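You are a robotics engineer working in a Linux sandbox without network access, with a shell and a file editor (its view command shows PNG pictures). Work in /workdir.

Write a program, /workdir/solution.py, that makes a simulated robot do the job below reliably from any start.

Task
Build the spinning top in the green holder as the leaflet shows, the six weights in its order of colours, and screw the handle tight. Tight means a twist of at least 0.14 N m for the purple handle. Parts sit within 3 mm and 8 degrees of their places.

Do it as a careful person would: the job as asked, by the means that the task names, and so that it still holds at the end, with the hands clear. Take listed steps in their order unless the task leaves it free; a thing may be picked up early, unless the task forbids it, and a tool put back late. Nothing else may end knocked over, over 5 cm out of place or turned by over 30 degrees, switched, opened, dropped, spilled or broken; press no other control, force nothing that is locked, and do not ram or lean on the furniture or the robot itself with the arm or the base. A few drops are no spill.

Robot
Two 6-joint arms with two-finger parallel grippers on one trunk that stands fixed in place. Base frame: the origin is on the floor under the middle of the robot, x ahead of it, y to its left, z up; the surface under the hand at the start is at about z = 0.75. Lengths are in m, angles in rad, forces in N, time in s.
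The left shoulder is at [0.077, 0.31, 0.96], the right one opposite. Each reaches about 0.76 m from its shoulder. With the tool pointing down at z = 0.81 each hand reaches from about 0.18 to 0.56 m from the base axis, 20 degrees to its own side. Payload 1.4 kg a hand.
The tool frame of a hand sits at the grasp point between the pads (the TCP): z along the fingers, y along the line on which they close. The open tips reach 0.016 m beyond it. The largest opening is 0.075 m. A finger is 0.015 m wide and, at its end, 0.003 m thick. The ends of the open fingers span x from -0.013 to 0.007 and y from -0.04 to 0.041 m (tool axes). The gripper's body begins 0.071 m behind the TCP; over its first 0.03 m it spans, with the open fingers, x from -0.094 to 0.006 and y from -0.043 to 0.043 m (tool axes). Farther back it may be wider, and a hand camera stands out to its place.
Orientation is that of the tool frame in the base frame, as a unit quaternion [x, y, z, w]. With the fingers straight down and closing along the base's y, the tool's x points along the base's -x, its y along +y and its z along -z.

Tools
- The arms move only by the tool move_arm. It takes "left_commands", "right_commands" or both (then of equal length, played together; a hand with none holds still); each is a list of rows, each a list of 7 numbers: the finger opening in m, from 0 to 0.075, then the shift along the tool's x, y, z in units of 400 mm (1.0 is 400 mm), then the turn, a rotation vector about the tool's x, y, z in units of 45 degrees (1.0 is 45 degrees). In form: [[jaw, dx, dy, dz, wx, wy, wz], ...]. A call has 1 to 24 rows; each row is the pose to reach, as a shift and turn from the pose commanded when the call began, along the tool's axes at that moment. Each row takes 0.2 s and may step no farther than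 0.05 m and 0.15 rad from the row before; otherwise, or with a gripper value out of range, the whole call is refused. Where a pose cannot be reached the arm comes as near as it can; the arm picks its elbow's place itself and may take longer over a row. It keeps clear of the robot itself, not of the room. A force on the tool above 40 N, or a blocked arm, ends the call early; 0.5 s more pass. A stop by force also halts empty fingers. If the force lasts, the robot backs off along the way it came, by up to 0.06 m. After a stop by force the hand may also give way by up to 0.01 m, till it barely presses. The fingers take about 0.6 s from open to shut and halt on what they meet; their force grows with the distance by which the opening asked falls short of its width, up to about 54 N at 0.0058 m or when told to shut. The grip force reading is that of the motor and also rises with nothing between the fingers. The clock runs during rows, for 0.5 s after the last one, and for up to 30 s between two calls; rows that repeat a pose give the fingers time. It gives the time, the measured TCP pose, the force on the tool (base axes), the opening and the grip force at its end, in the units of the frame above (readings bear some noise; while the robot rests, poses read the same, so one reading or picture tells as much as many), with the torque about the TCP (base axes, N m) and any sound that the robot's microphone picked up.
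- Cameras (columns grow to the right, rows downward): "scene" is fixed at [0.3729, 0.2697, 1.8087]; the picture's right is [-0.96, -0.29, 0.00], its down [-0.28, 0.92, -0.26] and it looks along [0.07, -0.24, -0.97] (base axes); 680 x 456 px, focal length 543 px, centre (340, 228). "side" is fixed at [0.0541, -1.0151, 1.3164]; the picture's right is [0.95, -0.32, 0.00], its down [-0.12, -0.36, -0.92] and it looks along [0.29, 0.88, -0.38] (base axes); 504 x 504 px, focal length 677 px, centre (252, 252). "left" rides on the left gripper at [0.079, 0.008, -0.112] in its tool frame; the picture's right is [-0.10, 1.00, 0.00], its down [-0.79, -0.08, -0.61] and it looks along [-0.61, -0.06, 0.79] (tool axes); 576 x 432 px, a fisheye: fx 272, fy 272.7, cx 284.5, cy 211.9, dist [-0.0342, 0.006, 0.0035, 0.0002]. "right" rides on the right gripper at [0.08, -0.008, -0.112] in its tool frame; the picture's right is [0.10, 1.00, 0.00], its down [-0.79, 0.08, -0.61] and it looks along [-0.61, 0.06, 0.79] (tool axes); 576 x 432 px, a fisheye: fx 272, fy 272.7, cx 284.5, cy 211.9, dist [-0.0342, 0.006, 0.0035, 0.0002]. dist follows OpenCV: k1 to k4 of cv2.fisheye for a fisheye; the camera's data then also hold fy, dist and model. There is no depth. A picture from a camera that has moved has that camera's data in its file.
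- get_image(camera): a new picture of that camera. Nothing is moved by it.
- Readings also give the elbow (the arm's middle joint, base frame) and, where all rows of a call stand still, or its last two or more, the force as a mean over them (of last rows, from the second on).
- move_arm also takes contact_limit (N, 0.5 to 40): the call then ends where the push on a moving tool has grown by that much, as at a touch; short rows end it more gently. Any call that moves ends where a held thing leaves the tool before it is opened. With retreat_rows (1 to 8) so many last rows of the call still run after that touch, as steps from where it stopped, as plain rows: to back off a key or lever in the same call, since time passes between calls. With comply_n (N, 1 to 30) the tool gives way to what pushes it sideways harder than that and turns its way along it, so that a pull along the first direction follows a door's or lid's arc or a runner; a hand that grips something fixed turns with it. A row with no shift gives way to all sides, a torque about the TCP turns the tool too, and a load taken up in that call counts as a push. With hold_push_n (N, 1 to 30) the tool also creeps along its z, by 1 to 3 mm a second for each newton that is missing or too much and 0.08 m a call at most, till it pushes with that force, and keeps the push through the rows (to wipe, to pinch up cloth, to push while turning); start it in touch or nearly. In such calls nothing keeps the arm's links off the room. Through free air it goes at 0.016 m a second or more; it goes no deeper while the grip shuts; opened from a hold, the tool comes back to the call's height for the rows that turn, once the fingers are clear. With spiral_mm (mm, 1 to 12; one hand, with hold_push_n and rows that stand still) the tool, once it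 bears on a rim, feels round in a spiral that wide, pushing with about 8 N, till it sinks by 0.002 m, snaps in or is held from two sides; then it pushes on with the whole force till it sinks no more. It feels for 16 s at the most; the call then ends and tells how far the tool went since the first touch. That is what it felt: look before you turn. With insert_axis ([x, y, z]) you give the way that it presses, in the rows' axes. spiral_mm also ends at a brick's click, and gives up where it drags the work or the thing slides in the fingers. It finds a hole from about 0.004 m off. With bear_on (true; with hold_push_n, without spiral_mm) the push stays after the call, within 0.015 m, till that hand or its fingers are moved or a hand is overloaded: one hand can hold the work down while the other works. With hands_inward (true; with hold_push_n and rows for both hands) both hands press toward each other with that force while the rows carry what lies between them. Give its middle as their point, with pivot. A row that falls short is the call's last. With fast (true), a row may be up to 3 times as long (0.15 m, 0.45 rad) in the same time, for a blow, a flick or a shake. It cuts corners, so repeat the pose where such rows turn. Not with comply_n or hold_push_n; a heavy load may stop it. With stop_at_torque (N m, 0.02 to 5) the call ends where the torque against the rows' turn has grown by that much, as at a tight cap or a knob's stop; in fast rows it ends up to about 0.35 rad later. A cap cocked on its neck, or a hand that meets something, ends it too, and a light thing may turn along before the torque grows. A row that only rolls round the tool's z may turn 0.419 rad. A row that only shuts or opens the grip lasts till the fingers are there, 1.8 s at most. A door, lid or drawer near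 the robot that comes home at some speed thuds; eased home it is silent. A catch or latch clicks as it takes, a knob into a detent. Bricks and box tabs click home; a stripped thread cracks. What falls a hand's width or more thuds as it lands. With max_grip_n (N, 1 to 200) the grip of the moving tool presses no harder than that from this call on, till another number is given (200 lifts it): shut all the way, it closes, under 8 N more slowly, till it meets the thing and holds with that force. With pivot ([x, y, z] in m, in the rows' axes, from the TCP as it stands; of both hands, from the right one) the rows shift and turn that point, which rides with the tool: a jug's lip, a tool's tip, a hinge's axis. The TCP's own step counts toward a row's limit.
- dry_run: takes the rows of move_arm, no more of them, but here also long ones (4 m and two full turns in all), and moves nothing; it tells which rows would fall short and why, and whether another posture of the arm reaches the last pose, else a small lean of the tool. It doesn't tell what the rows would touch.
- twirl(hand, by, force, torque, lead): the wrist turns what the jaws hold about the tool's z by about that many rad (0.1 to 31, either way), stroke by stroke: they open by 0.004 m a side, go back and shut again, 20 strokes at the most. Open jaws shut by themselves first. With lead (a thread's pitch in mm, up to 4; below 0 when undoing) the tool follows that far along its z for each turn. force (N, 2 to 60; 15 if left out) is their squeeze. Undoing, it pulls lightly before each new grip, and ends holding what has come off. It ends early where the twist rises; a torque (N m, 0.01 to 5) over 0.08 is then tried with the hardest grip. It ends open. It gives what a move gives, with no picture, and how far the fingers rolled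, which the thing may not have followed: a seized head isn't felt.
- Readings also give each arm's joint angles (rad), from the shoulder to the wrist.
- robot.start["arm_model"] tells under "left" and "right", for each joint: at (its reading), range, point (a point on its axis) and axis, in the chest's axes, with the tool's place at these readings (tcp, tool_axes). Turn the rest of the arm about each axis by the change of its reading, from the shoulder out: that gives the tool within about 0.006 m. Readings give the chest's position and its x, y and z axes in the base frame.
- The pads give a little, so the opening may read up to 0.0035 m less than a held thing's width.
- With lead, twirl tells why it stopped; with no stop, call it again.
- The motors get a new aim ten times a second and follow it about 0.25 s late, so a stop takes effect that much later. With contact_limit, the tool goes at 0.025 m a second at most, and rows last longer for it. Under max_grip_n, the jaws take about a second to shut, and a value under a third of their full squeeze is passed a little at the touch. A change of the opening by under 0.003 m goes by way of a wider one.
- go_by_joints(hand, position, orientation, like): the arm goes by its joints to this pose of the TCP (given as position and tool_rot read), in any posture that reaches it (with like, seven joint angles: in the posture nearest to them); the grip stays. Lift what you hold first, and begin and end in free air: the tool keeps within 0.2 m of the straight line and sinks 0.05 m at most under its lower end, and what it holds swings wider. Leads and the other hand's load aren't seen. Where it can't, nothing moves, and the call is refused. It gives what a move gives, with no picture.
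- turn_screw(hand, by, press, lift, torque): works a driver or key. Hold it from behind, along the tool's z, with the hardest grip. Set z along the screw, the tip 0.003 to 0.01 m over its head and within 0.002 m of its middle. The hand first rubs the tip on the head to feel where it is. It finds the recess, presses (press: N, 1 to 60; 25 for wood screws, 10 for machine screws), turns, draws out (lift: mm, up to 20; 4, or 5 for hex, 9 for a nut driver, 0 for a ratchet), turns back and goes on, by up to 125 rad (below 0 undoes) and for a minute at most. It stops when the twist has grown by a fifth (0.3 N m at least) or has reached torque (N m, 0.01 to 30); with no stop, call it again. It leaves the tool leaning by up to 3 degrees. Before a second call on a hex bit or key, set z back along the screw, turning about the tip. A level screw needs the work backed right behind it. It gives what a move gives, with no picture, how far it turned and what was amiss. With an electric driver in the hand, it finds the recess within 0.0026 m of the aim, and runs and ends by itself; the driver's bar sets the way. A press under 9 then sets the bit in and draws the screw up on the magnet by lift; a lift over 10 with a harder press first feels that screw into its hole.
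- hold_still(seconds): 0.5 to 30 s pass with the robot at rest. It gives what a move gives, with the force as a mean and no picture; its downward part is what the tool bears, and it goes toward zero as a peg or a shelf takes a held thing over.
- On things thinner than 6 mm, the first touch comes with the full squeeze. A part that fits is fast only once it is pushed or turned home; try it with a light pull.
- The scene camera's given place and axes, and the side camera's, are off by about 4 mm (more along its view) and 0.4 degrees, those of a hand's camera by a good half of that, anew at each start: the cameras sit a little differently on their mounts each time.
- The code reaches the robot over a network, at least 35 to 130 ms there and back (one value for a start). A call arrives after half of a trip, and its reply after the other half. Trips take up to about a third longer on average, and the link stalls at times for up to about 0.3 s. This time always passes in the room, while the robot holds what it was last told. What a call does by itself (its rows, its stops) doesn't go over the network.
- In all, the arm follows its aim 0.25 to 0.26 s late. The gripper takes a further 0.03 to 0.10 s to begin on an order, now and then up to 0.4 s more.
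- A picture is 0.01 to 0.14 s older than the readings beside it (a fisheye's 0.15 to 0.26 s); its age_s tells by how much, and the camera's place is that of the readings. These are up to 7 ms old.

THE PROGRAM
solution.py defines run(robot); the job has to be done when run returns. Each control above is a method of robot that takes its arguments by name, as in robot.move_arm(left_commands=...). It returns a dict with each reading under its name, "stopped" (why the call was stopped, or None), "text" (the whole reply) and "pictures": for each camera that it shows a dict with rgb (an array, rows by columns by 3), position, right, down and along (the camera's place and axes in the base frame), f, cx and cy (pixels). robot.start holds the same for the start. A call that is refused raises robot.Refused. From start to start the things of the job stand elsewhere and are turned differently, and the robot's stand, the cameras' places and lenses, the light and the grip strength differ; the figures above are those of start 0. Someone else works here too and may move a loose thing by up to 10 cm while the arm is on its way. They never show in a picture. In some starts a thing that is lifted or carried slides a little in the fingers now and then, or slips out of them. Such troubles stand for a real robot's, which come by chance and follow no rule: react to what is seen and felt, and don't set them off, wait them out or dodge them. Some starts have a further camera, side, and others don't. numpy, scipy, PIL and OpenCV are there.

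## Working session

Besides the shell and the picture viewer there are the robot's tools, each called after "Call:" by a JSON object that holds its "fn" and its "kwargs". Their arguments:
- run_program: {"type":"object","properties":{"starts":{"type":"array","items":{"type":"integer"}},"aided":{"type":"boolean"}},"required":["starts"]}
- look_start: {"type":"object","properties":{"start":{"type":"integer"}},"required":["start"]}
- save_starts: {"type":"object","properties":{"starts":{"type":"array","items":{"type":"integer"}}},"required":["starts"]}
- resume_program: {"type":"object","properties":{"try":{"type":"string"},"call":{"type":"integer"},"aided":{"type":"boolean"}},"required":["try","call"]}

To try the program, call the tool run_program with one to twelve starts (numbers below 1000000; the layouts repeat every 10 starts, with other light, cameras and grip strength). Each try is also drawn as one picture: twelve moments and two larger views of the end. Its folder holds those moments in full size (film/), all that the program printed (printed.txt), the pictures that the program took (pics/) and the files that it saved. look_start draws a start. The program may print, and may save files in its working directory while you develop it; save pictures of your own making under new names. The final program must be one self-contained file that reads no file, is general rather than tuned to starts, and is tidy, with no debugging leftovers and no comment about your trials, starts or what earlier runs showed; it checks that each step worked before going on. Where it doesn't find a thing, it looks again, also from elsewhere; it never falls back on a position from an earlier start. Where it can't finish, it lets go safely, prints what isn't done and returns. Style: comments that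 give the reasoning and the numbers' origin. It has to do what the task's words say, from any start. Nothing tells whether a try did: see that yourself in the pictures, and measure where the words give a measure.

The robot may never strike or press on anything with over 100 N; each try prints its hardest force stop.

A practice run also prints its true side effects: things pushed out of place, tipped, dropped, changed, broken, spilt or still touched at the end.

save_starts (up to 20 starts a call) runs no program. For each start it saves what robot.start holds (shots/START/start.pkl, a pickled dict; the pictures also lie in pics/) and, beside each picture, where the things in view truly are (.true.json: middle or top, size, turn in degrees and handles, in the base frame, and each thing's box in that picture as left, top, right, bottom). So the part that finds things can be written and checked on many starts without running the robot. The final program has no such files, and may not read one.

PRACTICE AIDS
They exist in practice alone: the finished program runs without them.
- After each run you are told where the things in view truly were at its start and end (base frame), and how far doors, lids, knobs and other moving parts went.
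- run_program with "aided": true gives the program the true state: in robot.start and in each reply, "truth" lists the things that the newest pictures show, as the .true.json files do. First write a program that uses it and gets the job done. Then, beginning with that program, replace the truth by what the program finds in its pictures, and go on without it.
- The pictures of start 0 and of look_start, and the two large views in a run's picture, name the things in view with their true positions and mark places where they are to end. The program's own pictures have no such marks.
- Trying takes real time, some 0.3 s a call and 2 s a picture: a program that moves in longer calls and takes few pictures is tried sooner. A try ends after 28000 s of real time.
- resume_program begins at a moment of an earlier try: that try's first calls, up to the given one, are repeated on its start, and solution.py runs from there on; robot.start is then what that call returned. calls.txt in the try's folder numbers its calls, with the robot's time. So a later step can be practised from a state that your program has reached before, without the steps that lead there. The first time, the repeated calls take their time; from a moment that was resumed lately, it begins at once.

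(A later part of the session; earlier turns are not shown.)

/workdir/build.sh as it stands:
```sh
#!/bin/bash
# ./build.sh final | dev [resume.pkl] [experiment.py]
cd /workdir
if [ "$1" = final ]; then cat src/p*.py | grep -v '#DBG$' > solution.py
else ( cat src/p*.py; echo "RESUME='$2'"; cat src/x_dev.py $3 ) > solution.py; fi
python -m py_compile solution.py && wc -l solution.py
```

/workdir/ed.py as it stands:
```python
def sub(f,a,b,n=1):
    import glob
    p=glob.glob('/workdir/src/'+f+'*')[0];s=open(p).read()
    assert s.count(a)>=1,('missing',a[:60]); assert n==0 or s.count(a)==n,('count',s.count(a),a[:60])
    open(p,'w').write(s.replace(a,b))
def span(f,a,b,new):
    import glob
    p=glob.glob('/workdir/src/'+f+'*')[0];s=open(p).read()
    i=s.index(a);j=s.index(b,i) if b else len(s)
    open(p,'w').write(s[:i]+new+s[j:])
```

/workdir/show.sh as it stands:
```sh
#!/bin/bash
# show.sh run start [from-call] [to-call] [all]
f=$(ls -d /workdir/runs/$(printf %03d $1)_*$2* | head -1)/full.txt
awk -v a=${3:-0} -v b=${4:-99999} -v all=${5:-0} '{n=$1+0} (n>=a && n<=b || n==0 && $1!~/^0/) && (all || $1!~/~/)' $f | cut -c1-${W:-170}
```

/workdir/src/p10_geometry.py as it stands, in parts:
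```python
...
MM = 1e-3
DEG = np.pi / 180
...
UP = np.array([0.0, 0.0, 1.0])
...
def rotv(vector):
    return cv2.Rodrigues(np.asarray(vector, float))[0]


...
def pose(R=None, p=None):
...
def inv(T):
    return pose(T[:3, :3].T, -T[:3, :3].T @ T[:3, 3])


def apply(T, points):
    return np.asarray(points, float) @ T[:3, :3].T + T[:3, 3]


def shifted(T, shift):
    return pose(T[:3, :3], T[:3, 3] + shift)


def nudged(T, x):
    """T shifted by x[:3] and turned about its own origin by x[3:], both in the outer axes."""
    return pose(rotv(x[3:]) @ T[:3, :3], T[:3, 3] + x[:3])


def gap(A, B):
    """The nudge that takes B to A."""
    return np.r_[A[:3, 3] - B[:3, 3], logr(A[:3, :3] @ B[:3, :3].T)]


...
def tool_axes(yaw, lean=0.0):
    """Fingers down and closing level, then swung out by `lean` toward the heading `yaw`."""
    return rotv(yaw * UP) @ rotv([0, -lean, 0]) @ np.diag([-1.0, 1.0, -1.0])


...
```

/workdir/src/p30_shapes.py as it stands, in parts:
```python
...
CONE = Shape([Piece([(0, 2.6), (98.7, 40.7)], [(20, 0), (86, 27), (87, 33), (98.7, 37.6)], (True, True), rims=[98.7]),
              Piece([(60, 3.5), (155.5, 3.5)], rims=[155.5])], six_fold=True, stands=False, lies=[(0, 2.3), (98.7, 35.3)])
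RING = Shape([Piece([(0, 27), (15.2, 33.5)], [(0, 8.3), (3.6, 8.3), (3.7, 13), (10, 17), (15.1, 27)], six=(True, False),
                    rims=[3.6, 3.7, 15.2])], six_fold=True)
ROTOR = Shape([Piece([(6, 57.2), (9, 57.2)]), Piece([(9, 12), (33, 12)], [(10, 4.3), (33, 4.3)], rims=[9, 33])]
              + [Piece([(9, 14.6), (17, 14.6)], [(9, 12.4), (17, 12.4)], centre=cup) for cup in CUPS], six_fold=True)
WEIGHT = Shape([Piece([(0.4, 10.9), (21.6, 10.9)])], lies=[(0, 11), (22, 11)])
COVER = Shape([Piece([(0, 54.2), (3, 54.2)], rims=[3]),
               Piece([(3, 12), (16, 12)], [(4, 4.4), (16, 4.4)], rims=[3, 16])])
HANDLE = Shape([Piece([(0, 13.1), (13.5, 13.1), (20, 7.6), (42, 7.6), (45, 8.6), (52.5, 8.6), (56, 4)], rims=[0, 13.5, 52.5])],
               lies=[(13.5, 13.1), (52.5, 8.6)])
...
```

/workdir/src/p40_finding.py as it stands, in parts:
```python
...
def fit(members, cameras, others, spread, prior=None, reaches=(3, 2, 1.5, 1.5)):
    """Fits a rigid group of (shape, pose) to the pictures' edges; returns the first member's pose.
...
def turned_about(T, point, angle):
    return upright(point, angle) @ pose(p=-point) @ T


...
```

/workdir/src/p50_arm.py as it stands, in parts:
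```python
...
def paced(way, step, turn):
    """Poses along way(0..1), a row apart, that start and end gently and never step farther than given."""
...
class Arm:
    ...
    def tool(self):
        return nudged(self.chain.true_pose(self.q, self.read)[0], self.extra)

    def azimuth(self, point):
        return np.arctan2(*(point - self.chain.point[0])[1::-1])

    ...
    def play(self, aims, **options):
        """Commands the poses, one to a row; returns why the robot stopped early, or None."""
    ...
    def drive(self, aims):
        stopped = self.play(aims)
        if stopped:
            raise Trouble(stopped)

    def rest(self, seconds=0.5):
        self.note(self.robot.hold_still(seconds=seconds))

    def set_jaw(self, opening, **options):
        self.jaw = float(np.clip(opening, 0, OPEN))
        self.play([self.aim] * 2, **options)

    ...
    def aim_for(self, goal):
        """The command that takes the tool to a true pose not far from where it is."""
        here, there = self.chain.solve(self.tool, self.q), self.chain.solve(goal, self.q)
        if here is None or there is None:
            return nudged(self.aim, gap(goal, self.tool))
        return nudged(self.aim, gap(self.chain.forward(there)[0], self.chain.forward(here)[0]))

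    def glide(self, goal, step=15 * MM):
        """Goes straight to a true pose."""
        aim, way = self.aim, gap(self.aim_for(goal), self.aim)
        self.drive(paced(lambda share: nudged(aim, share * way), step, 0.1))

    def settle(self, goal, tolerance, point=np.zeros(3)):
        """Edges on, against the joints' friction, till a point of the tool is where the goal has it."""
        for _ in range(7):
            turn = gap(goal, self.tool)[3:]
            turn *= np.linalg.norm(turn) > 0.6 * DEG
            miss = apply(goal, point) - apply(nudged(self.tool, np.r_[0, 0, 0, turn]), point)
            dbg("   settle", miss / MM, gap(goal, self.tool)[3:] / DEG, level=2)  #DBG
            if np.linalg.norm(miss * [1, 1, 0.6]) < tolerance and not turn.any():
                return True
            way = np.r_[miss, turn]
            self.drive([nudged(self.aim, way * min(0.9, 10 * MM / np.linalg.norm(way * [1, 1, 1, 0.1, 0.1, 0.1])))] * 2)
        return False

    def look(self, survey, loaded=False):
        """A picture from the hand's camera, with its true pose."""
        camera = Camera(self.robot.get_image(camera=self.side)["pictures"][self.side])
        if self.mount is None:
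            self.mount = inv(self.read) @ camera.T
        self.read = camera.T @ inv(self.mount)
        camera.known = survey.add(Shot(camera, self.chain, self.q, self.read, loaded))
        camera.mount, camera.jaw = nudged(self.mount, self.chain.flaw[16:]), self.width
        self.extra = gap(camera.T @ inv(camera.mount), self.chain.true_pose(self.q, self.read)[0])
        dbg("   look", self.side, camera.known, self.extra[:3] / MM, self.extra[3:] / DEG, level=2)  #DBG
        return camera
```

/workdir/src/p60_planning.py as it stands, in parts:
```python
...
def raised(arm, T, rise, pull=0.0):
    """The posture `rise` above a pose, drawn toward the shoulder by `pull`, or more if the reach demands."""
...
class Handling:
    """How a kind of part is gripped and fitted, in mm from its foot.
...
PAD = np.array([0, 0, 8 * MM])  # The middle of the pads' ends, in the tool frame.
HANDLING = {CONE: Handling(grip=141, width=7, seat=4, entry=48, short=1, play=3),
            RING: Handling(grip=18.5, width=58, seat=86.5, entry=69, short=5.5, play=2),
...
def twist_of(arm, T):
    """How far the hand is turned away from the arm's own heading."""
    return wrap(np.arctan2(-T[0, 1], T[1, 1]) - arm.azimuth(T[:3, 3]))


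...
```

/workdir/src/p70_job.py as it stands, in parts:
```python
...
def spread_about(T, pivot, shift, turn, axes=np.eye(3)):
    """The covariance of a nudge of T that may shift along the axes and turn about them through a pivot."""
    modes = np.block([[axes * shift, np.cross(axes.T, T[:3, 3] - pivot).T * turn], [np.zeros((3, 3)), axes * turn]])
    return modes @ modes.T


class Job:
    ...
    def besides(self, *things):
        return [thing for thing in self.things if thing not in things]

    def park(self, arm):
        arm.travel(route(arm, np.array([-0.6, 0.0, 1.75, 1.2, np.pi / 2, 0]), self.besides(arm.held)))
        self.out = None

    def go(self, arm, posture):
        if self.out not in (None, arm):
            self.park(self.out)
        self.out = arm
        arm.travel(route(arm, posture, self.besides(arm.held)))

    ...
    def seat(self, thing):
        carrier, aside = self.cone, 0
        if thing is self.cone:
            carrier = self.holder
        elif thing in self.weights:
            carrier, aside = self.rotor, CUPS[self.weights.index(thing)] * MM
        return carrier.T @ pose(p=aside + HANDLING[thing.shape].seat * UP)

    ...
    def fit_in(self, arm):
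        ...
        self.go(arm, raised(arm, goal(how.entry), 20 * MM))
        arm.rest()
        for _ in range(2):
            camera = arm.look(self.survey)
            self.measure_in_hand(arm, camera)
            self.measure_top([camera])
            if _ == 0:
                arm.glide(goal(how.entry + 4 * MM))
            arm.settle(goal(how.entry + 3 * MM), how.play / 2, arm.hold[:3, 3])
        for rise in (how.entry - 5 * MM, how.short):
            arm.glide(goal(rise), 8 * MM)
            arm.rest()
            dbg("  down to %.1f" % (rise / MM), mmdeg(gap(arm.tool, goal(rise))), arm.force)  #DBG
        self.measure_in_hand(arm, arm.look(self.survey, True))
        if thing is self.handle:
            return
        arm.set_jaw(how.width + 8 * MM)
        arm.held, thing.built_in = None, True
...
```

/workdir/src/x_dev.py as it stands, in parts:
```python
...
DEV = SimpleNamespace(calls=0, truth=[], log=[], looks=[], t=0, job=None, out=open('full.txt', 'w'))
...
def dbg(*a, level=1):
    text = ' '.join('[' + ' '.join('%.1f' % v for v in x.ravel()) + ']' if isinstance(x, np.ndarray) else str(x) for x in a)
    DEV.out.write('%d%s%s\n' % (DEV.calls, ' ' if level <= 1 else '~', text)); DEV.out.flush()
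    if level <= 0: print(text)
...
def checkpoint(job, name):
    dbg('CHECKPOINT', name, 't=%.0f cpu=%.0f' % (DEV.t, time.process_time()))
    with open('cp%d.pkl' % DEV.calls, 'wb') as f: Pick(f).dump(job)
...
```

Call:
{"fn": "run_program", "kwargs": {"starts": [7], "aided": true}}

```text
start 7: the program ran to its end; ended at 200 s after 133 calls; force stops 0; side effects: none; picture: runs/010_start7/film.png
truly, at the start (base frame, m): orange cone middle [0.336, 0.206, 0.777], turned 6.0 degrees; white ring middle [0.446, 0.249, 0.758], turned 4.0 degrees; green rotor middle [0.62, 0.109, 0.766], turned -59.0 degrees; red weight middle [0.4, -0.108, 0.761], turned 3.0 degrees; yellow weight middle [0.466, -0.08, 0.761], turned -84.0 degrees; blue weight middle [0.437, -0.194, 0.761], turned -161.0 degrees; red weight middle [0.42, -0.242, 0.761], turned 84.0 degrees; yellow weight middle [0.354, 0.065, 0.761], turned -145.0 degrees; blue weight middle [0.351, -0.145, 0.761], turned 10.0 degrees; clear cover middle [0.58, -0.045, 0.758], turned -11.0 degrees; purple handle middle [0.505, 0.163, 0.778], turned -127.0 degrees; glue bottle middle [0.57, -0.5, 0.804], turned -80.0 degrees; cone holder middle [0.555, -0.61, 0.776], turned -90.0 degrees; brown cone middle [0.597, -0.359, 0.772], turned 174.0 degrees
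truly, at the end (base frame, m): orange cone middle [0.336, 0.206, 0.777], turned 6.0 degrees; white ring middle [0.446, 0.249, 0.758], turned 4.0 degrees; green rotor middle [0.62, 0.109, 0.766], turned -59.0 degrees; red weight middle [0.4, -0.108, 0.761], turned 3.0 degrees; yellow weight middle [0.466, -0.08, 0.761], turned -84.0 degrees; blue weight middle [0.437, -0.194, 0.761], turned -161.0 degrees; red weight middle [0.42, -0.242, 0.761], turned 84.0 degrees; yellow weight middle [0.354, 0.065, 0.761], turned -145.0 degrees; blue weight middle [0.351, -0.145, 0.761], turned 10.0 degrees; clear cover middle [0.58, -0.045, 0.758], turned -11.0 degrees; purple handle middle [0.505, 0.163, 0.778], turned -127.0 degrees; glue bottle middle [0.57, -0.5, 0.804], turned -80.0 degrees; cone holder middle [0.555, -0.61, 0.776], turned -90.0 degrees; brown cone middle [0.6, -0.211, 0.772], turned -10.0 degrees; brown cone middle [0.597, -0.359, 0.772], turned 174.0 degrees; brown cone middle [0.7, -0.211, 0.772], turned -2.0 degrees
calls 133 t 200.1 cpu 2
```

```bash
cd /workdir && ./show.sh 10 start7 | cut -d' ' -f2- | sort -s -k1,1
```

```text
0 [1.0 -0.7 -0.1] [0.8 -0.5 -0.5] [0.8 -0.5 -0.5] [0.8 -0.5 -0.6] [0.8 -0.5 -0.6] [0.5 -0.7 -0.7] [0.2 -1.5 -2.4] [0.6 -1.2 -6.0]
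0 [-1.6 0.0 -0.2] [-1.4 -0.2 -0.2] [-1.3 -0.2 -0.2] [-1.3 -0.2 -0.2] [-1.3 -0.2 -0.2] [-1.3 -0.2 -0.2] [-0.4 -0.3 -2.6] [-0.8 -1.0 -6.1]
0 [-0.4 -0.3 1.3] [-0.4 -0.3 1.2] [-0.4 -0.3 1.2] [-0.5 -0.3 1.1] [-0.5 -0.3 1.1] [-0.5 -0.3 1.1] [0.1 -0.6 -2.0] [0.4 -0.7 -4.1]
1 [-0.6 1.3 1.7] [-0.1 0.1 0.8] [0.7 -0.5 0.9] [-0.5 -1.0 -1.4] [-0.3 0.3 -0.8] [-0.2 0.1 -0.6] [0.3 -0.7 -1.7] [-0.9 -0.3 -4.7]
1 [-0.6 -0.3 0.6] [-0.4 -0.2 -0.0] [-0.4 -0.0 -0.0] [-0.3 -0.1 -0.0] [-0.3 -0.1 0.1] [-0.3 -0.1 0.1] [-0.3 0.0 -1.8] [0.2 0.5 -5.3]
1 [-1.2 -0.0 0.2] [0.4 0.0 0.6] [0.2 -0.1 0.3] [0.2 -0.0 0.2] [0.2 -0.0 0.2] [-0.3 -1.0 -0.3] [-0.3 -0.0 -3.9] [-0.2 -0.3 -6.8]
2 [0.1 -0.1 -0.1] [0.1 -0.1 -0.0] [-0.6 -0.2 -0.8] [1.3 0.2 1.1] [-0.8 -0.6 -1.6] [-0.3 0.4 -0.2] [-0.3 0.8 -1.3] [-0.7 0.7 -5.6]
2 [0.3 -0.5 1.7] [0.5 -0.1 -0.9] [0.5 -0.1 -0.9] [0.5 0.8 -0.7] [0.1 0.5 0.2] [-0.1 0.6 0.1] [-0.5 0.4 -1.0] [-0.8 -0.5 -3.9]
2 [-0.3 0.6 1.6] [0.1 0.1 -0.2] [-0.4 0.2 -0.6] [0.9 0.5 0.2] [0.7 -0.1 0.4] [-0.1 0.1 -0.2] [-0.9 -0.2 -4.2] [-1.2 -0.5 -5.8]
3 [-0.1 -0.1 0.3] [0.6 0.8 0.6] [-0.8 -0.6 -1.5] [-0.1 0.2 0.8] [0.1 -0.1 0.6] [-0.2 -0.0 -0.2] [0.1 -0.4 -3.3] [-0.3 -0.6 -6.7]
3 [0.6 1.3 0.5] [0.2 -0.4 0.4] [0.1 0.4 0.2] [-0.3 -0.2 -0.5] [0.6 -0.4 1.5] [-0.6 -0.2 -1.5] [-0.9 0.2 -4.1] [0.5 0.1 -6.4]
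3 [1.1 -0.7 -0.2] [0.0 0.3 0.1] [-0.1 -0.0 -0.2] [-0.3 0.2 -0.6] [0.5 -0.8 0.5] [-0.1 0.8 0.1] [0.3 0.5 -3.4] [0.1 0.7 -6.9]
calls 133 t 200.1 cpu 2
```

```bash
cd /workdir && cat > src/x4.py <<'E'
def experiment(job):
    L,R=job.arms;job.park(R);rng=np.random.default_rng(0)
    def err(T):return gap(L.tool,T)[:3]/MM
    for trial in range(12):
        p=np.array([0.45,0.05,0.93])+rng.uniform(-.04,.04,3)*[1,1,.3];T=pose(tool_axes(L.azimuth(p),0.5),p)
        A=rotv(-L.azimuth(p)*UP)
        job.go(L,raised(L,T,0.02));L.rest()
        o=[]
        mode=trial%4
        L.glide(T,8*MM)
        for k in range(6):
            m=-err(T)*MM*(k>2)
            S=[(3,6,4,2,0),(4,8,4,0),(4,8,4,0,0,0),(5,10,8,6,4,2,0,0)][mode]
            L.drive([shifted(L.aim,m*0.8+s*MM*(UP+0.5*A[1])) for s in S])
            o.append(A@err(T))
        a=L.aim;L.drive([shifted(a,-s*MM*UP) for s in (2,)]);o.append(A@err(T))
        a=L.aim;L.drive([shifted(a,-s*MM*UP) for s in (2,4)]);o.append(A@err(T))
        dbg(mode,*o)
E
./build.sh dev "" src/x4.py
```

```text
1376 solution.py
```

Call:
{"fn": "run_program", "kwargs": {"starts": [7], "aided": true}}

```text
start 7: the program ran to its end; ended at 206 s after 133 calls; force stops 0; side effects: none; picture: runs/011_start7/film.png
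truly, at the start (base frame, m): orange cone middle [0.336, 0.206, 0.777], turned 6.0 degrees; white ring middle [0.446, 0.249, 0.758], turned 4.0 degrees; green rotor middle [0.62, 0.109, 0.766], turned -59.0 degrees; red weight middle [0.4, -0.108, 0.761], turned 3.0 degrees; yellow weight middle [0.466, -0.08, 0.761], turned -84.0 degrees; blue weight middle [0.437, -0.194, 0.761], turned -161.0 degrees; red weight middle [0.42, -0.242, 0.761], turned 84.0 degrees; yellow weight middle [0.354, 0.065, 0.761], turned -145.0 degrees; blue weight middle [0.351, -0.145, 0.761], turned 10.0 degrees; clear cover middle [0.58, -0.045, 0.758], turned -11.0 degrees; purple handle middle [0.505, 0.163, 0.778], turned -127.0 degrees; glue bottle middle [0.57, -0.5, 0.804], turned -80.0 degrees; cone holder middle [0.555, -0.61, 0.776], turned -90.0 degrees; brown cone middle [0.597, -0.359, 0.772], turned 174.0 degrees
truly, at the end (base frame, m): orange cone middle [0.336, 0.206, 0.777], turned 6.0 degrees; white ring middle [0.446, 0.249, 0.758], turned 4.0 degrees; green rotor middle [0.62, 0.109, 0.766], turned -59.0 degrees; red weight middle [0.4, -0.108, 0.761], turned 3.0 degrees; yellow weight middle [0.466, -0.08, 0.761], turned -84.0 degrees; blue weight middle [0.437, -0.194, 0.761], turned -161.0 degrees; red weight middle [0.42, -0.242, 0.761], turned 84.0 degrees; yellow weight middle [0.354, 0.065, 0.761], turned -145.0 degrees; blue weight middle [0.351, -0.145, 0.761], turned 10.0 degrees; clear cover middle [0.58, -0.045, 0.758], turned -11.0 degrees; purple handle middle [0.505, 0.163, 0.778], turned -127.0 degrees; brown cone middle [0.6, -0.211, 0.772], turned -10.0 degrees; glue bottle middle [0.57, -0.5, 0.804], turned -80.0 degrees; cone holder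 middle [0.555, -0.61, 0.776], turned -90.0 degrees; brown cone middle [0.597, -0.359, 0.772], turned 174.0 degrees; brown cone middle [0.7, -0.211, 0.772], turned -2.0 degrees
calls 133 t 206.1 cpu 1
```

```bash
cd /workdir && ./show.sh 11 start7 | cut -d' ' -f2- | sort -s -k1,1
```

```text
0 [0.6 0.2 1.4] [-0.7 0.2 0.4] [-0.1 -0.1 1.6] [0.7 -0.7 1.4] [-0.4 0.1 -1.0] [0.1 0.5 -0.6] [-0.8 -0.0 -3.5] [-0.0 -0.1 -6.6]
0 [1.1 0.5 -0.1] [0.6 0.3 -0.5] [0.7 1.3 -1.2] [0.8 -0.6 -0.0] [-0.2 -0.5 -1.1] [-0.5 -0.1 0.6] [-0.7 -0.8 -2.3] [-0.3 -0.4 -4.4]
0 [-0.5 1.7 0.7] [-0.8 1.7 -1.1] [0.0 1.0 -0.0] [0.5 -0.0 -0.5] [-0.6 0.3 -0.1] [0.0 -0.8 0.9] [-1.0 -1.5 -1.2] [-0.3 -1.2 -5.4]
1 [-2.8 1.7 1.3] [-3.2 1.7 0.9] [-2.9 0.4 0.9] [-0.3 0.2 1.1] [-0.8 0.3 0.3] [1.1 1.1 -1.0] [0.4 0.2 -3.7] [-0.1 0.1 -6.7]
1 [0.1 -0.9 1.4] [0.5 0.5 0.8] [-0.7 -0.7 0.3] [0.4 0.4 1.6] [-0.6 -0.2 -1.2] [1.0 -0.8 0.5] [0.6 0.1 -1.8] [1.3 -0.2 -5.9]
1 [-0.9 0.7 -0.0] [-1.9 0.8 -0.8] [-1.1 0.6 0.3] [-0.2 0.4 1.4] [0.6 0.0 -0.0] [0.5 -0.1 -0.8] [0.1 -0.7 -3.1] [-0.1 -0.9 -6.7]
2 [-0.5 0.7 0.9] [-1.2 -0.1 0.3] [-1.5 0.7 1.2] [0.9 0.4 1.4] [-0.2 -0.4 -1.1] [0.6 0.5 0.1] [0.1 0.9 -1.9] [0.1 0.6 -5.7]
2 [-0.1 1.7 1.5] [-0.4 0.7 1.7] [-0.7 1.0 2.0] [0.4 -0.9 0.3] [-0.4 1.2 -1.5] [-0.7 0.5 -0.4] [-0.1 -0.2 -2.6] [-0.5 -0.3 -6.5]
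2 [-0.6 1.0 1.0] [-0.3 1.1 1.4] [0.6 -0.3 1.7] [-0.6 0.4 0.2] [0.4 0.2 0.2] [-0.6 -0.7 -0.3] [0.0 -0.7 -1.9] [-0.6 0.3 -5.5]
3 [0.3 -0.3 0.5] [-1.1 0.5 -0.9] [-0.6 -0.1 0.2] [0.6 -0.2 -0.4] [-0.1 0.6 0.4] [-0.4 -0.1 -0.3] [-0.5 0.5 -3.4] [-0.6 0.1 -6.5]
3 [-0.7 0.8 2.3] [-0.6 1.2 1.9] [-1.4 1.4 1.9] [-0.6 0.3 0.3] [0.6 -0.8 1.2] [0.2 0.0 -1.1] [-0.2 0.0 -2.8] [0.7 0.3 -6.7]
3 [-0.3 1.0 4.0] [-0.4 0.6 2.8] [-0.8 0.9 2.3] [-0.5 -0.4 2.2] [-0.0 0.4 -0.1] [0.6 0.5 -0.9] [0.4 -0.9 -3.0] [0.2 -0.6 -5.8]
calls 133 t 206.1 cpu 1
```

```bash
cd /workdir
python - <<'E'
from ed import *
span('p60','HANDLING = {','HOVER =','''HANDLING = {CONE: Handling(grip=141, width=7, seat=6, entry=46, short=0, play=3),
            RING: Handling(grip=18.5, width=58, seat=83, entry=72.5, short=9, play=2),
            ROTOR: Handling(grip=24, width=24, seat=92.7, entry=62.8, short=0.5, play=0.8),
            WEIGHT: Handling(grip=20, width=22, seat=9, entry=8, short=0.5, play=1.4),
            COVER: Handling(grip=15, width=24, seat=125.7, entry=29.8, short=0.5, play=0.9),
            HANDLE: Handling(grip=13.5, width=26.2, seat=141.7, entry=13.8, short=10, play=0.8)}
''')
span('p50','    def settle','    def look','''    def settle(self, goal, tolerance, point=np.zeros(3)):
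        """Edges on till a point of the tool is where the goal has it.

        Every move ends some 0.5 mm off at random, so ever less of what is left gets corrected.
        """
        for gain in (0.7, 0.6, 0.5, 0.4, 0.4):
            turn = gap(goal, self.tool)[3:]
            turn *= np.linalg.norm(turn) > 0.6 * DEG
            miss = apply(goal, point) - apply(self.tool, point)
            dbg("   settle", miss / MM, gap(goal, self.tool)[3:] / DEG, level=2)  #DBG
            if np.linalg.norm(miss * [1, 1, 0.5]) < tolerance and not turn.any():
                return
            miss *= max(gain, 1 - 0.7 * MM / np.linalg.norm(miss))
            self.ease(nudged(self.aim, np.r_[miss - np.cross(turn, self.tool[:3, :3] @ point), turn]))

''')
span('p50','    def glide','    def settle','''    def ease(self, aim, step=15 * MM):
        start, way = self.aim, gap(aim, self.aim)
        self.drive(paced(lambda share: nudged(start, share * way), step, 0.1))

    def glide(self, goal, step=15 * MM):
        """Goes straight to a true pose."""
        self.ease(self.aim_for(goal), step)

''')
sub('p70',"how.play / 2, arm.hold","how.play * 0.7, arm.hold")
sub('p70',"""        for rise in (how.entry - 5""","""        checkpoint(self, "entry")  #DBG
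        for rise in (how.entry - 5""")
E
./build.sh dev
```

```text
1364 solution.py
```

Call:
{"fn": "run_program", "kwargs": {"starts": [7,1], "aided": true}}

```text
start 7: the program ran to its end; ended at 460 s after 346 calls; force stops 0; side effects: top grip is still touched; picture: runs/012_start7/film.png
truly, at the start (base frame, m): orange cone middle [0.336, 0.206, 0.777], turned 6.0 degrees; white ring middle [0.446, 0.249, 0.758], turned 4.0 degrees; green rotor middle [0.62, 0.109, 0.766], turned -59.0 degrees; red weight middle [0.4, -0.108, 0.761], turned 3.0 degrees; yellow weight middle [0.466, -0.08, 0.761], turned -84.0 degrees; blue weight middle [0.437, -0.194, 0.761], turned -161.0 degrees; red weight middle [0.42, -0.242, 0.761], turned 84.0 degrees; yellow weight middle [0.354, 0.065, 0.761], turned -145.0 degrees; blue weight middle [0.351, -0.145, 0.761], turned 10.0 degrees; clear cover middle [0.58, -0.045, 0.758], turned -11.0 degrees; purple handle middle [0.505, 0.163, 0.778], turned -127.0 degrees; glue bottle middle [0.57, -0.5, 0.804], turned -80.0 degrees; cone holder middle [0.555, -0.61, 0.776], turned -90.0 degrees; brown cone middle [0.597, -0.359, 0.772], turned 174.0 degrees
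truly, at the end (base frame, m): orange cone middle [0.451, 0.05, 0.834], turned 30.0 degrees; white ring middle [0.451, 0.05, 0.847], turned -30.0 degrees; green rotor middle [0.451, 0.05, 0.865], turned -92.0 degrees; red weight middle [0.415, 0.031, 0.87], turned 17.0 degrees; yellow weight middle [0.449, 0.01, 0.87], turned -78.0 degrees; blue weight middle [0.417, 0.072, 0.87], turned -136.0 degrees; red weight middle [0.488, -0.242, 0.761], turned 92.0 degrees; yellow weight middle [0.453, 0.09, 0.87], turned -158.0 degrees; blue weight middle [0.485, 0.028, 0.87], turned 32.0 degrees; clear cover middle [0.451, 0.051, 0.89], turned 7.0 degrees; purple handle middle [0.451, 0.051, 0.934], turned -142.0 degrees; brown cone middle [0.6, -0.211, 0.772], turned -10.0 degrees; glue bottle middle [0.57, -0.5, 0.804], turned -80.0 degrees; cone holder middle [0.555, -0.61, 0.776], turned -90.0 degrees; brown cone middle [0.597, -0.359, 0.772], turned 174.0 degrees; brown cone middle [0.7, -0.211, 0.772], turned -2.0 degrees
calls 346 t 459.9 cpu 40

start 1: the program ran to its end; ended at 483 s after 354 calls; force stops 0; side effects: top grip is still touched; picture: runs/012_start1/film.png
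truly, at the start (base frame, m): orange cone middle [0.336, 0.106, 0.777], turned 6.0 degrees; white ring middle [0.467, 0.073, 0.758], turned 66.0 degrees; green rotor middle [0.597, 0.154, 0.766], turned 75.0 degrees; red weight middle [0.42, -0.156, 0.761], turned 106.0 degrees; yellow weight middle [0.568, -0.176, 0.761], turned 71.0 degrees; blue weight middle [0.436, -0.313, 0.761], turned -129.0 degrees; red weight middle [0.462, -0.209, 0.761], turned -166.0 degrees; yellow weight middle [0.56, -0.012, 0.761], turned -71.0 degrees; blue weight middle [0.411, -0.215, 0.761], turned 85.0 degrees; clear cover middle [0.665, -0.059, 0.758], turned 107.0 degrees; purple handle middle [0.362, -0.151, 0.778], turned -11.0 degrees; brown cone middle [0.6, -0.311, 0.772], turned -10.0 degrees; brown cone middle [0.597, -0.459, 0.772], turned 174.0 degrees; brown cone middle [0.7, -0.311, 0.772], turned -2.0 degrees
truly, at the end (base frame, m): orange cone middle [0.45, -0.051, 0.834], turned 30.0 degrees; white ring middle [0.449, -0.051, 0.847], turned 30.0 degrees; green rotor middle [0.45, -0.051, 0.865], turned 31.0 degrees; red weight middle [0.484, -0.03, 0.87], turned 157.0 degrees; yellow weight middle [0.449, -0.011, 0.871], turned 114.0 degrees; blue weight middle [0.414, -0.032, 0.87], turned -89.0 degrees; red weight middle [0.415, -0.072, 0.869], turned -146.0 degrees; yellow weight middle [0.45, -0.09, 0.869], turned -2.0 degrees; blue weight middle [0.484, -0.07, 0.87], turned 81.0 degrees; clear cover middle [0.45, -0.051, 0.89], turned 118.0 degrees; purple handle middle [0.449, -0.052, 0.934], turned -26.0 degrees; brown cone middle [0.6, -0.311, 0.772], turned -10.0 degrees; brown cone middle [0.7, -0.311, 0.772], turned -2.0 degrees; leaflet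 middle [0.867, 0.031, 0.883], turned -96.0 degrees; brown cone middle [0.597, -0.459, 0.772], turned 174.0 degrees; small black tray middle [0.7, -0.385, 0.775], turned -90.0 degrees
calls 354 t 483.2 cpu 45
```

```bash
cd /workdir; ./show.sh 12 start1 100 | grep -E "PLACED|down to|shut" | cut -c1-120; ./show.sh 12 start1 300 | grep -vE "PLACED|down to|shut";./show.sh 12 start7 | grep CHECK | cut -d' ' -f1,3 | tr '\n' ';'
```

```text
105   shut 0.0221 55.7 [-1.8 -0.2 -0.4]
120   down to 57.8 [-0.5 0.6 -1.1 0.2 0.3 -0.1] [3.9 -2.9 -0.1]
122   down to 0.5 [0.1 -0.3 2.0 -0.2 -0.4 0.1] [-0.3 -0.7 1.9]
127 PLACED green rotor 0.47 [0.3 0.1 1.6 -0.6 -0.1 -0.1] err(4.3 -0.8 0.4)z866 t0.2/0 [454.4 -50.9 849.9]
135   shut 0.0205 55.9 [0.4 0.4 0.2]
146   down to 3.0 [-0.7 -0.2 -0.7 -0.0 0.3 0.1] [-1.2 -0.5 -0.5]
148   down to 0.5 [0.0 -0.8 0.0 0.1 -0.0 0.1] [0.6 0.2 -0.1]
153 PLACED blue weight 0.66 [-1.0 -0.8 -1.3 0.7 0.1 -0.0] err(4.2 -0.8 -1.2)z870 t0.5/0 [489.2 -70.8 858.0]
162   shut 0.0205 55.9 [3.3 -2.5 0.4]
174   down to 3.0 [-0.2 -0.8 0.1 -0.1 -0.1 0.0] [0.3 0.6 0.0]
176   down to 0.5 [-0.7 0.2 -1.3 0.0 -0.1 0.1] [-0.6 0.4 -0.4]
181 PLACED yellow weight 0.56 [-4.8 1.0 0.1 1.1 1.3 -0.1] err(0.8 -0.2 0.8)z870 t2.0/1 [451.4 -90.0 860.0]
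190   shut 0.0205 56.0 [0.0 -0.2 0.7]
203   down to 3.0 [0.1 -0.4 0.3 -0.2 -0.1 0.1] [0.5 0.5 0.9]
205   down to 0.5 [0.3 -0.5 0.4 0.1 0.1 -0.0] [-0.1 0.4 0.7]
210 PLACED red weight 0.63 [-1.6 -2.2 -0.0 -4.2 0.7 0.1] err(3.2 -1.1 0.4)z870 t4.2/1 [419.0 -73.9 859.7]
219   shut 0.0205 56.1 [1.8 -0.2 0.0]
231   down to 3.0 [-0.8 0.8 -0.2 0.1 -0.1 -0.3] [0.9 0.6 -0.7]
233   down to 0.5 [0.6 -0.2 1.7 0.1 -0.1 -0.0] [-2.9 -2.1 -0.7]
238 PLACED blue weight 0.75 [-1.0 -0.6 -0.6 1.8 -1.2 -0.0] err(3.5 -0.6 0.2)z870 t2.5/1 [417.7 -33.1 859.4]
246   shut 0.0205 55.7 [-0.6 0.2 0.1]
256   down to 3.0 [0.6 0.7 -0.7 0.2 0.1 0.0] [0.0 0.0 0.1]
258   down to 0.5 [0.5 0.2 -0.8 -0.0 -0.1 0.0] [3.9 2.5 1.3]
263 PLACED yellow weight 0.79 [-0.4 -0.2 -1.2 0.6 -0.7 -0.0] err(4.6 0.6 -0.7)z870 t1.0/1 [452.7 -11.2 858.5]
272   shut 0.0205 55.7 [-0.1 -1.0 0.9]
288   down to 3.0 [0.4 -0.4 1.1 0.2 0.1 0.2] [4.1 2.8 0.3]
290   down to 0.5 [0.2 1.0 0.7 -0.0 -0.4 0.0] [-0.2 -0.1 -0.1]
295 PLACED red weight 0.68 [-0.1 -0.1 0.1 -0.3 -0.2 0.0] err(4.7 -0.5 0.0)z870 t0.3/0 [488.7 -29.5 859.2]
303   shut 0.0228 56.3 [-6.6 -2.9 0.6]
320   down to 24.8 [0.3 -0.2 1.2 -0.1 -0.1 0.2] [-0.7 0.3 1.5]
322   down to 0.5 [-0.1 -0.2 0.8 0.4 -0.1 0.2] [0.1 0.1 1.3]
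327 PLACED clear cover 0.28 [-0.3 -0.2 0.9 -0.3 -0.8 -0.0] err(4.9 -0.7 1.0)z890 t0.5/0 [454.9 -51.7 883.0]
336   shut 0.0257 55.8 [0.9 -0.8 -0.5]
351   down to 8.8 [-0.3 0.4 1.4 0.0 0.2 -0.2] [0.5 0.3 1.2]
353   down to 10.0 [-0.8 -0.8 -1.0 -0.4 -0.3 0.3] [3.2 2.7 1.7]
301   at grip 0.55 err(6.9 -0.4 0.0)z758 t0.0/0
305   in hand 0.25 0.43 [-0.4 0.9 -0.8 -0.5 -0.5 0.5] err(6.9 -1.2 -0.0)z779 t0.6/0 15
308   in hand 0.43 0.44 [0.1 0.2 -0.0 0.3 0.4 -0.2] err(5.2 -0.6 0.9)z939 t1.0/1 12
308   top [0.7 -0.1 0.1 -0.0 -0.0 0.1] err(5.3 -0.4 0.2)z870 t0.3/0
315   in hand 0.42 0.43 [-0.0 0.1 0.1 0.1 0.1 -0.1] err(5.6 -1.2 0.9)z922 t0.8/1 10
315   top [0.3 0.0 0.2 0.2 -0.0 -0.2] err(5.6 -0.8 0.4)z870 t0.2/0
318 CHECKPOINT entry t=440 cpu=42
323   in hand 0.28 0.27 [-0.1 0.1 0.1 0.1 0.0 -0.1] err(5.8 -1.0 1.3)z890 t1.2/1 16
327 CHECKPOINT purple handle t=449 cpu=43
327  plan purple handle right cost 0.1 lean 24 twist 20
330   hover 0.75 err(5.8 -0.2 -0.0)z778 t0.0/0
333   at grip 0.70 err(5.7 -0.3 -0.0)z778 t0.0/0
338   in hand 0.47 0.63 [0.4 0.4 -0.6 0.1 2.4 -0.0] err(6.3 -0.3 0.2)z802 t2.5/0 17
341   in hand 0.58 0.59 [0.0 -0.1 0.1 0.2 0.1 -0.1] err(6.1 -0.6 0.9)z960 t1.0/3 16
341   top [0.1 -0.1 -0.1 -0.1 -0.1 -0.0] err(4.8 -0.7 0.8)z890 t0.5/0
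348   in hand 0.59 0.59 [0.1 -0.0 -0.1 0.1 0.1 -0.0] err(5.4 -0.5 0.7)z941 t0.8/3 15
348   top [0.1 -0.0 0.1 0.0 -0.2 0.0] err(4.5 -0.7 1.0)z890 t0.6/0
349 CHECKPOINT entry t=478 cpu=45
354   in hand 0.56 0.60 [0.4 -0.0 -0.4 0.1 1.6 -0.1] err(5.5 -0.7 1.1)z934 t1.3/1 13
354 CHECKPOINT end t=483 cpu=45
354 calls 354 t 483.2 cpu 45
40 orange;59 entry;68 white;84 entry;93 green;111 entry;120 blue;140 entry;149 yellow;165 entry;174 red;190 entry;199 blue;217 entry;226 yellow;246 entry;255 red;276 entry;285 clear;305 entry;314 purple;341 entry;346 end;
```

View /workdir/runs/012_start1/film.png

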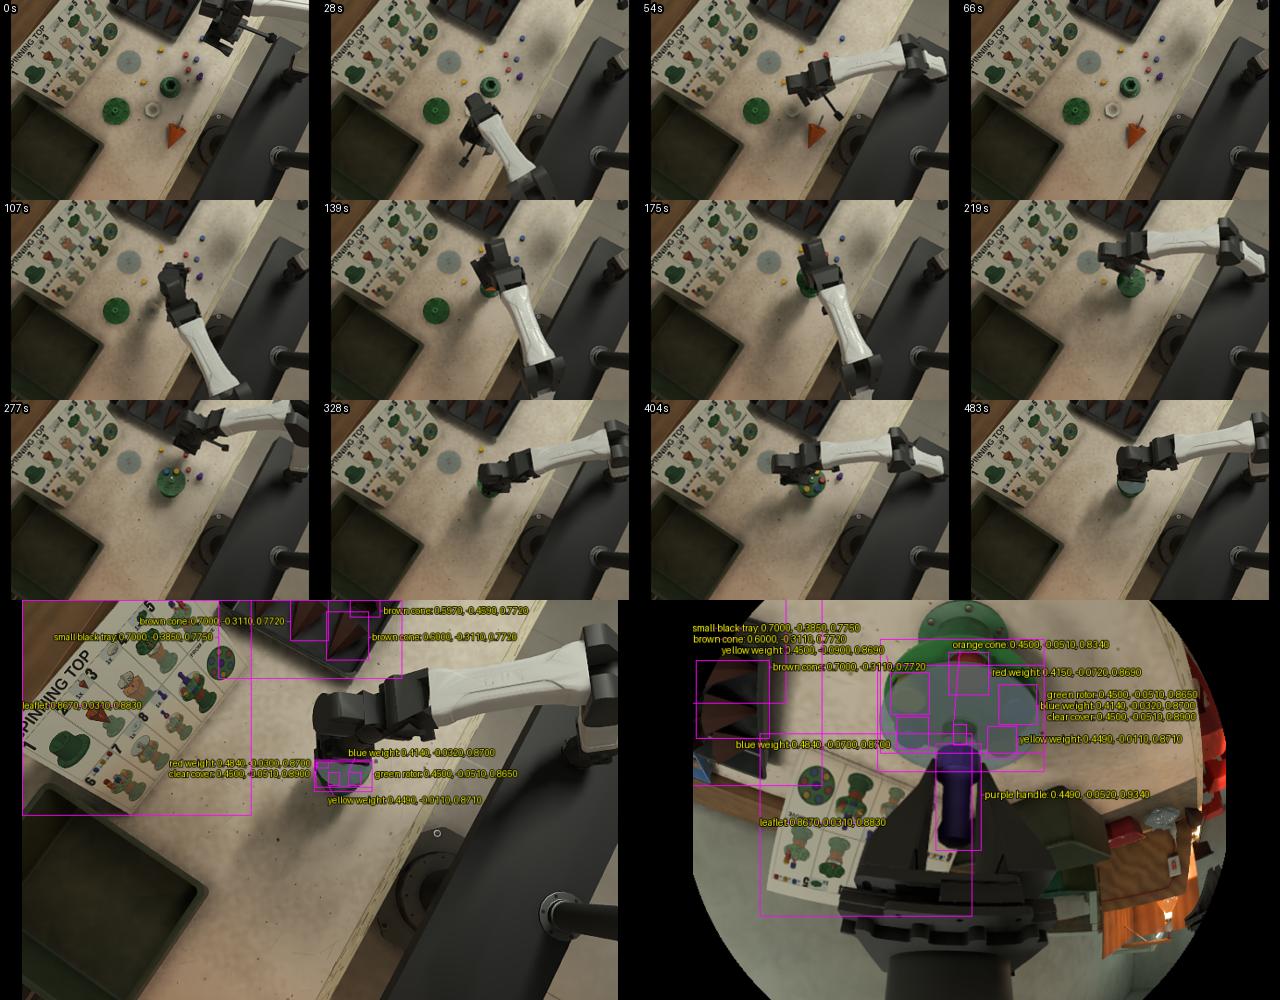

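```bash
cd /workdir
cat > src/x4.py <<'E'
def experiment(job):
    arm=job.out;H=job.handle
    def st(tag,pic=False):
        arm.rest();x=''
        if pic:
            arm.look(job.survey,True);x=[(t['name'][:1],t['centre'],t['yaw'],t['tilt']) for t in DEV.truth if t['name'] in('purple handle','orange cone')]
        dbg(tag,apply(inv(job.seat(H)),(arm.tool@arm.hold)[:3,3])/MM,'F',arm.force,'Tq',arm.torque*100,x)
    for k in range(7):
        arm.ease(shifted(arm.aim,-1*MM*UP));st('press',k%3==0)
        if arm.force[2]>7:break
    dbg([t for t in DEV.truth if t['name']=='purple handle'])
    def swing(angle,sink=0,**kw):
        T=arm.tool;c=job.seat(H)[:3,3];aims=paced(lambda s:arm.aim_for(shifted(turned_about(T,c,s*angle),-s*sink*UP)),20*MM,0.1)
        return arm.play(aims,**kw)
    lean=np.arccos(-arm.hold[2,2])
    swing(-50*DEG-twist_of(arm,arm.tool));st('turned',True)
    for n in range(12):
        arm.set_jaw(34*MM);swing(50*DEG-twist_of(arm,arm.tool));arm.rest()
        c=arm.look(job.survey);H.built_in=False
        H.T=fit([(HANDLE,H.T)],[c],job.besides(H),spread_about(H.T,H.T[:3,3],np.array([.5,.5,2])*MM,1*DEG),reaches=(6,4,3,2,1.5))
        dbg('  free',apply(inv(job.seat(H)),H.T[:3,3])/MM,[(t['centre'][2],t['yaw'],t['tilt']) for t in DEV.truth if t['name']=='purple handle'],'Tq',arm.torque*100)
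        R=tool_axes(arm.azimuth(H.T[:3,3])+50*DEG,lean);arm.settle(pose(R,apply(H.T,[0,0,.0125])-R@PAD),0.7*MM,PAD)
        arm.set_jaw(0,max_grip_n=20);arm.hold=inv(arm.tool)@H.T
        swing(-100*DEG,1*MM);tq=arm.torque[2];st('stroke %d moving tq %.2f sq %.0f'%(n,tq,arm.squeeze))
    arm.set_jaw(40*MM);arm.glide(shifted(arm.tool,0.06*UP))
E
./build.sh dev /workdir/runs/012_start1/cp354.pkl src/x4.py
```

```text
1389 solution.py
```

Call:
{"fn": "resume_program", "kwargs": {"try": "012_start1", "call": 354, "aided": true}}

```text
start 1: the program ran to its end; ended at 723 s after 135 calls; force stops 0; side effects: none; picture: runs/013_start1/film.png
truly, at the start (base frame, m): orange cone middle [0.336, 0.106, 0.777], turned 6.0 degrees; white ring middle [0.467, 0.073, 0.758], turned 66.0 degrees; green rotor middle [0.597, 0.154, 0.766], turned 75.0 degrees; red weight middle [0.42, -0.156, 0.761], turned 106.0 degrees; yellow weight middle [0.568, -0.176, 0.761], turned 71.0 degrees; blue weight middle [0.436, -0.313, 0.761], turned -129.0 degrees; red weight middle [0.462, -0.209, 0.761], turned -166.0 degrees; yellow weight middle [0.56, -0.012, 0.761], turned -71.0 degrees; blue weight middle [0.411, -0.215, 0.761], turned 85.0 degrees; clear cover middle [0.665, -0.059, 0.758], turned 107.0 degrees; purple handle middle [0.362, -0.151, 0.778], turned -11.0 degrees; brown cone middle [0.6, -0.311, 0.772], turned -10.0 degrees; brown cone middle [0.597, -0.459, 0.772], turned 174.0 degrees; brown cone middle [0.7, -0.311, 0.772], turned -2.0 degrees
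truly, at the end (base frame, m): orange cone middle [0.45, -0.05, 0.834], turned 28.0 degrees; white ring middle [0.45, -0.05, 0.847], turned 28.0 degrees; green rotor middle [0.45, -0.05, 0.865], turned 28.0 degrees; red weight middle [0.485, -0.03, 0.87], turned 153.0 degrees; yellow weight middle [0.452, -0.01, 0.87], turned 111.0 degrees; blue weight middle [0.416, -0.028, 0.87], turned -93.0 degrees; red weight middle [0.415, -0.068, 0.87], turned -150.0 degrees; yellow weight middle [0.448, -0.089, 0.87], turned -6.0 degrees; blue weight middle [0.483, -0.071, 0.87], turned 77.0 degrees; clear cover middle [0.45, -0.05, 0.89], turned 113.0 degrees; purple handle middle [0.451, -0.05, 0.93], turned 177.0 degrees; brown cone middle [0.6, -0.311, 0.772], turned -10.0 degrees; brown cone middle [0.7, -0.311, 0.772], turned -2.0 degrees; leaflet middle [0.867, 0.031, 0.883], turned -96.0 degrees
calls 489 t 722.7 cpu 5
```

```bash
cd /workdir && W=250 ./show.sh 13 start1
```

```text
357 press [-1.6 -0.3 8.9] F [2.3 1.6 3.1] Tq [-18.0 15.0 -8.0] [('o', [0.45, -0.051, 0.834], 30.0, 1), ('p', [0.449, -0.052, 0.934], -26.0, 1)]
359 press [-1.4 0.0 9.1] F [-3.0 -2.2 -0.6] Tq [-4.0 11.0 0.0] 
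361 press [-1.2 -0.8 8.7] F [-1.0 -0.1 3.0] Tq [-12.0 16.0 -6.0] 
364 press [-1.3 -0.6 8.9] F [2.3 1.3 5.7] Tq [-17.0 21.0 -2.0] [('o', [0.45, -0.051, 0.834], 30.0, 1), ('p', [0.449, -0.052, 0.934], -26.0, 1)]
366 press [-1.0 0.1 8.8] F [-2.2 -1.4 5.3] Tq [-13.0 23.0 3.0] 
368 press [-0.8 -0.1 8.3] F [-2.7 -2.8 7.8] Tq [-20.0 28.0 -4.0] 
368 [{'name': 'purple handle', 'centre': [0.449, -0.052, 0.934], 'size': [0.027, 0.026, 0.056], 'yaw': -26.0, 'tilt': 1, 'foot_top_z': [0.906, 0.962]}]
371 turned [0.2 0.5 8.7] F [1.5 1.6 8.5] Tq [-11.0 28.0 8.0] [('o', [0.45, -0.051, 0.834], 29.0, 1), ('p', [0.45, -0.052, 0.934], -75.0, 1)]
375   free [-0.1 -0.8 9.2] [(0.934, -75.0, 0)] Tq [2.0 -2.0 -3.0]
383 stroke 0 moving tq 0.06 sq 16 [-0.3 2.1 9.1] F [2.0 1.3 3.3] Tq [-3.0 11.0 5.0] 
387   free [0.3 -1.1 8.7] [(0.934, -174.0, 0)] Tq [4.0 3.0 -1.0]
393 stroke 1 moving tq 0.05 sq 16 [-0.9 1.6 8.5] F [-2.0 -3.0 -0.4] Tq [7.0 -7.0 2.0] 
397   free [0.1 -1.0 8.6] [(0.933, 89.0, 0)] Tq [-3.0 2.0 -5.0]
403 stroke 2 moving tq 0.08 sq 17 [-0.5 1.5 8.4] F [-4.7 -5.7 0.1] Tq [4.0 -1.0 4.0] 
407   free [0.1 -1.0 8.1] [(0.933, -11.0, 0)] Tq [3.0 -3.0 -4.0]
414 stroke 3 moving tq 0.09 sq 17 [-1.0 1.7 7.6] F [-2.2 -3.0 -0.5] Tq [3.0 -1.0 4.0] 
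418   free [0.1 -0.9 7.8] [(0.933, -111.0, 0)] Tq [2.0 2.0 -1.0]
425 stroke 4 moving tq 0.06 sq 16 [-0.2 1.7 7.3] F [-3.2 -2.9 0.3] Tq [4.0 -6.0 2.0] 
429   free [0.2 -0.8 7.4] [(0.932, 150.0, 0)] Tq [4.0 -1.0 -5.0]
433 stroke 5 moving tq 0.07 sq 17 [-1.3 1.8 7.0] F [-0.5 -1.5 -1.5] Tq [7.0 4.0 5.0] 
437   free [-0.0 -0.9 7.0] [(0.932, 51.0, 0)] Tq [-1.0 -1.0 -4.0]
442 stroke 6 moving tq 0.04 sq 16 [-0.8 1.1 6.2] F [-3.1 -3.0 -0.1] Tq [-1.0 4.0 4.0] 
446   free [-0.4 -0.8 6.7] [(0.932, -49.0, 0)] Tq [-2.0 -5.0 0.0]
450 stroke 7 moving tq 0.00 sq 16 [-0.4 1.9 6.2] F [2.5 1.9 3.1] Tq [2.0 9.0 1.0] 
454   free [-0.4 -1.0 6.3] [(0.931, -149.0, 0)] Tq [-2.0 0.0 -4.0]
460 stroke 8 moving tq 0.06 sq 16 [-1.5 2.5 6.0] F [-2.9 -2.6 -0.1] Tq [7.0 -6.0 4.0] 
464   free [-0.5 -0.8 6.0] [(0.931, 112.0, 0)] Tq [-1.0 -4.0 -1.0]
469 stroke 9 moving tq 0.10 sq 16 [-1.3 2.3 5.4] F [1.7 -0.7 1.4] Tq [4.0 9.0 7.0] 
473   free [-0.6 -1.0 5.6] [(0.931, 16.0, 0)] Tq [-1.0 1.0 -1.0]
478 stroke 10 moving tq 0.08 sq 16 [-2.1 2.1 4.9] F [-2.7 -2.6 -1.0] Tq [7.0 -5.0 2.0] 
482   free [-0.6 -0.7 5.2] [(0.93, -84.0, 0)] Tq [0.0 -1.0 -1.0]
487 stroke 11 moving tq 0.09 sq 16 [-1.3 1.7 4.8] F [-3.0 -3.9 -0.6] Tq [9.0 -8.0 7.0] 
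489 calls 489 t 722.7 cpu 5
```

```bash
cd /workdir
cat > src/x4.py <<'E'
def experiment(job):
    arm=job.out;H=job.handle
    def swing(angle,sink=0,**kw):
        T=arm.tool;c=job.seat(H)[:3,3];aims=paced(lambda s:arm.aim_for(shifted(turned_about(T,c,s*angle),-s*sink*UP)),30*MM,0.13)
        return arm.play(aims,**kw)
    lean=np.arccos(-arm.hold[2,2])
    def regrip(g):
        arm.set_jaw(34*MM);swing(70*DEG-twist_of(arm,arm.tool));arm.rest()
        c=arm.look(job.survey)
        H.T=fit([(HANDLE,H.T)],[c],job.besides(H),spread_about(H.T,H.T[:3,3],np.array([.5,.5,2])*MM,1*DEG),reaches=(6,4,3,2,1.5))
        h=apply(inv(job.seat(H)),H.T[:3,3])/MM
        dbg('  free %.2f'%h[2],[(t['centre'][2],t['yaw']) for t in DEV.truth if t['name'] in('purple handle','orange cone','green rotor')],'grip',g)
        R=tool_axes(arm.azimuth(H.T[:3,3])+70*DEG,lean);arm.settle(pose(R,apply(H.T,[0,0,.0135])-R@PAD),0.9*MM,PAD)
        arm.set_jaw(0,max_grip_n=g);arm.hold=inv(arm.tool)@H.T
        return h[2]
    arm.ease(shifted(arm.aim,-5*MM*UP));swing(-70*DEG-twist_of(arm,arm.tool))
    while regrip(12)>2.3 and DEV.calls<600: swing(-140*DEG,1*MM)
    checkpoint(job,'near')
    for g in (6,6,6,6,10,15,20,30,200):
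        o=[]
        for k in range(7):
            swing(-20*DEG,0.3*MM);o.append(arm.torque[2]*100)
        arm.rest();dbg('stroke sq',arm.squeeze,np.array(o),'rest',arm.torque*100,arm.force)
        regrip(g)
    swing(-40*DEG,1*MM);dbg(arm.squeeze,arm.torque*100,arm.force)
    arm.set_jaw(40*MM);arm.glide(shifted(arm.tool,0.06*UP))
E
./build.sh dev /workdir/runs/012_start1/cp354.pkl src/x4.py
```

```text
1390 solution.py
```

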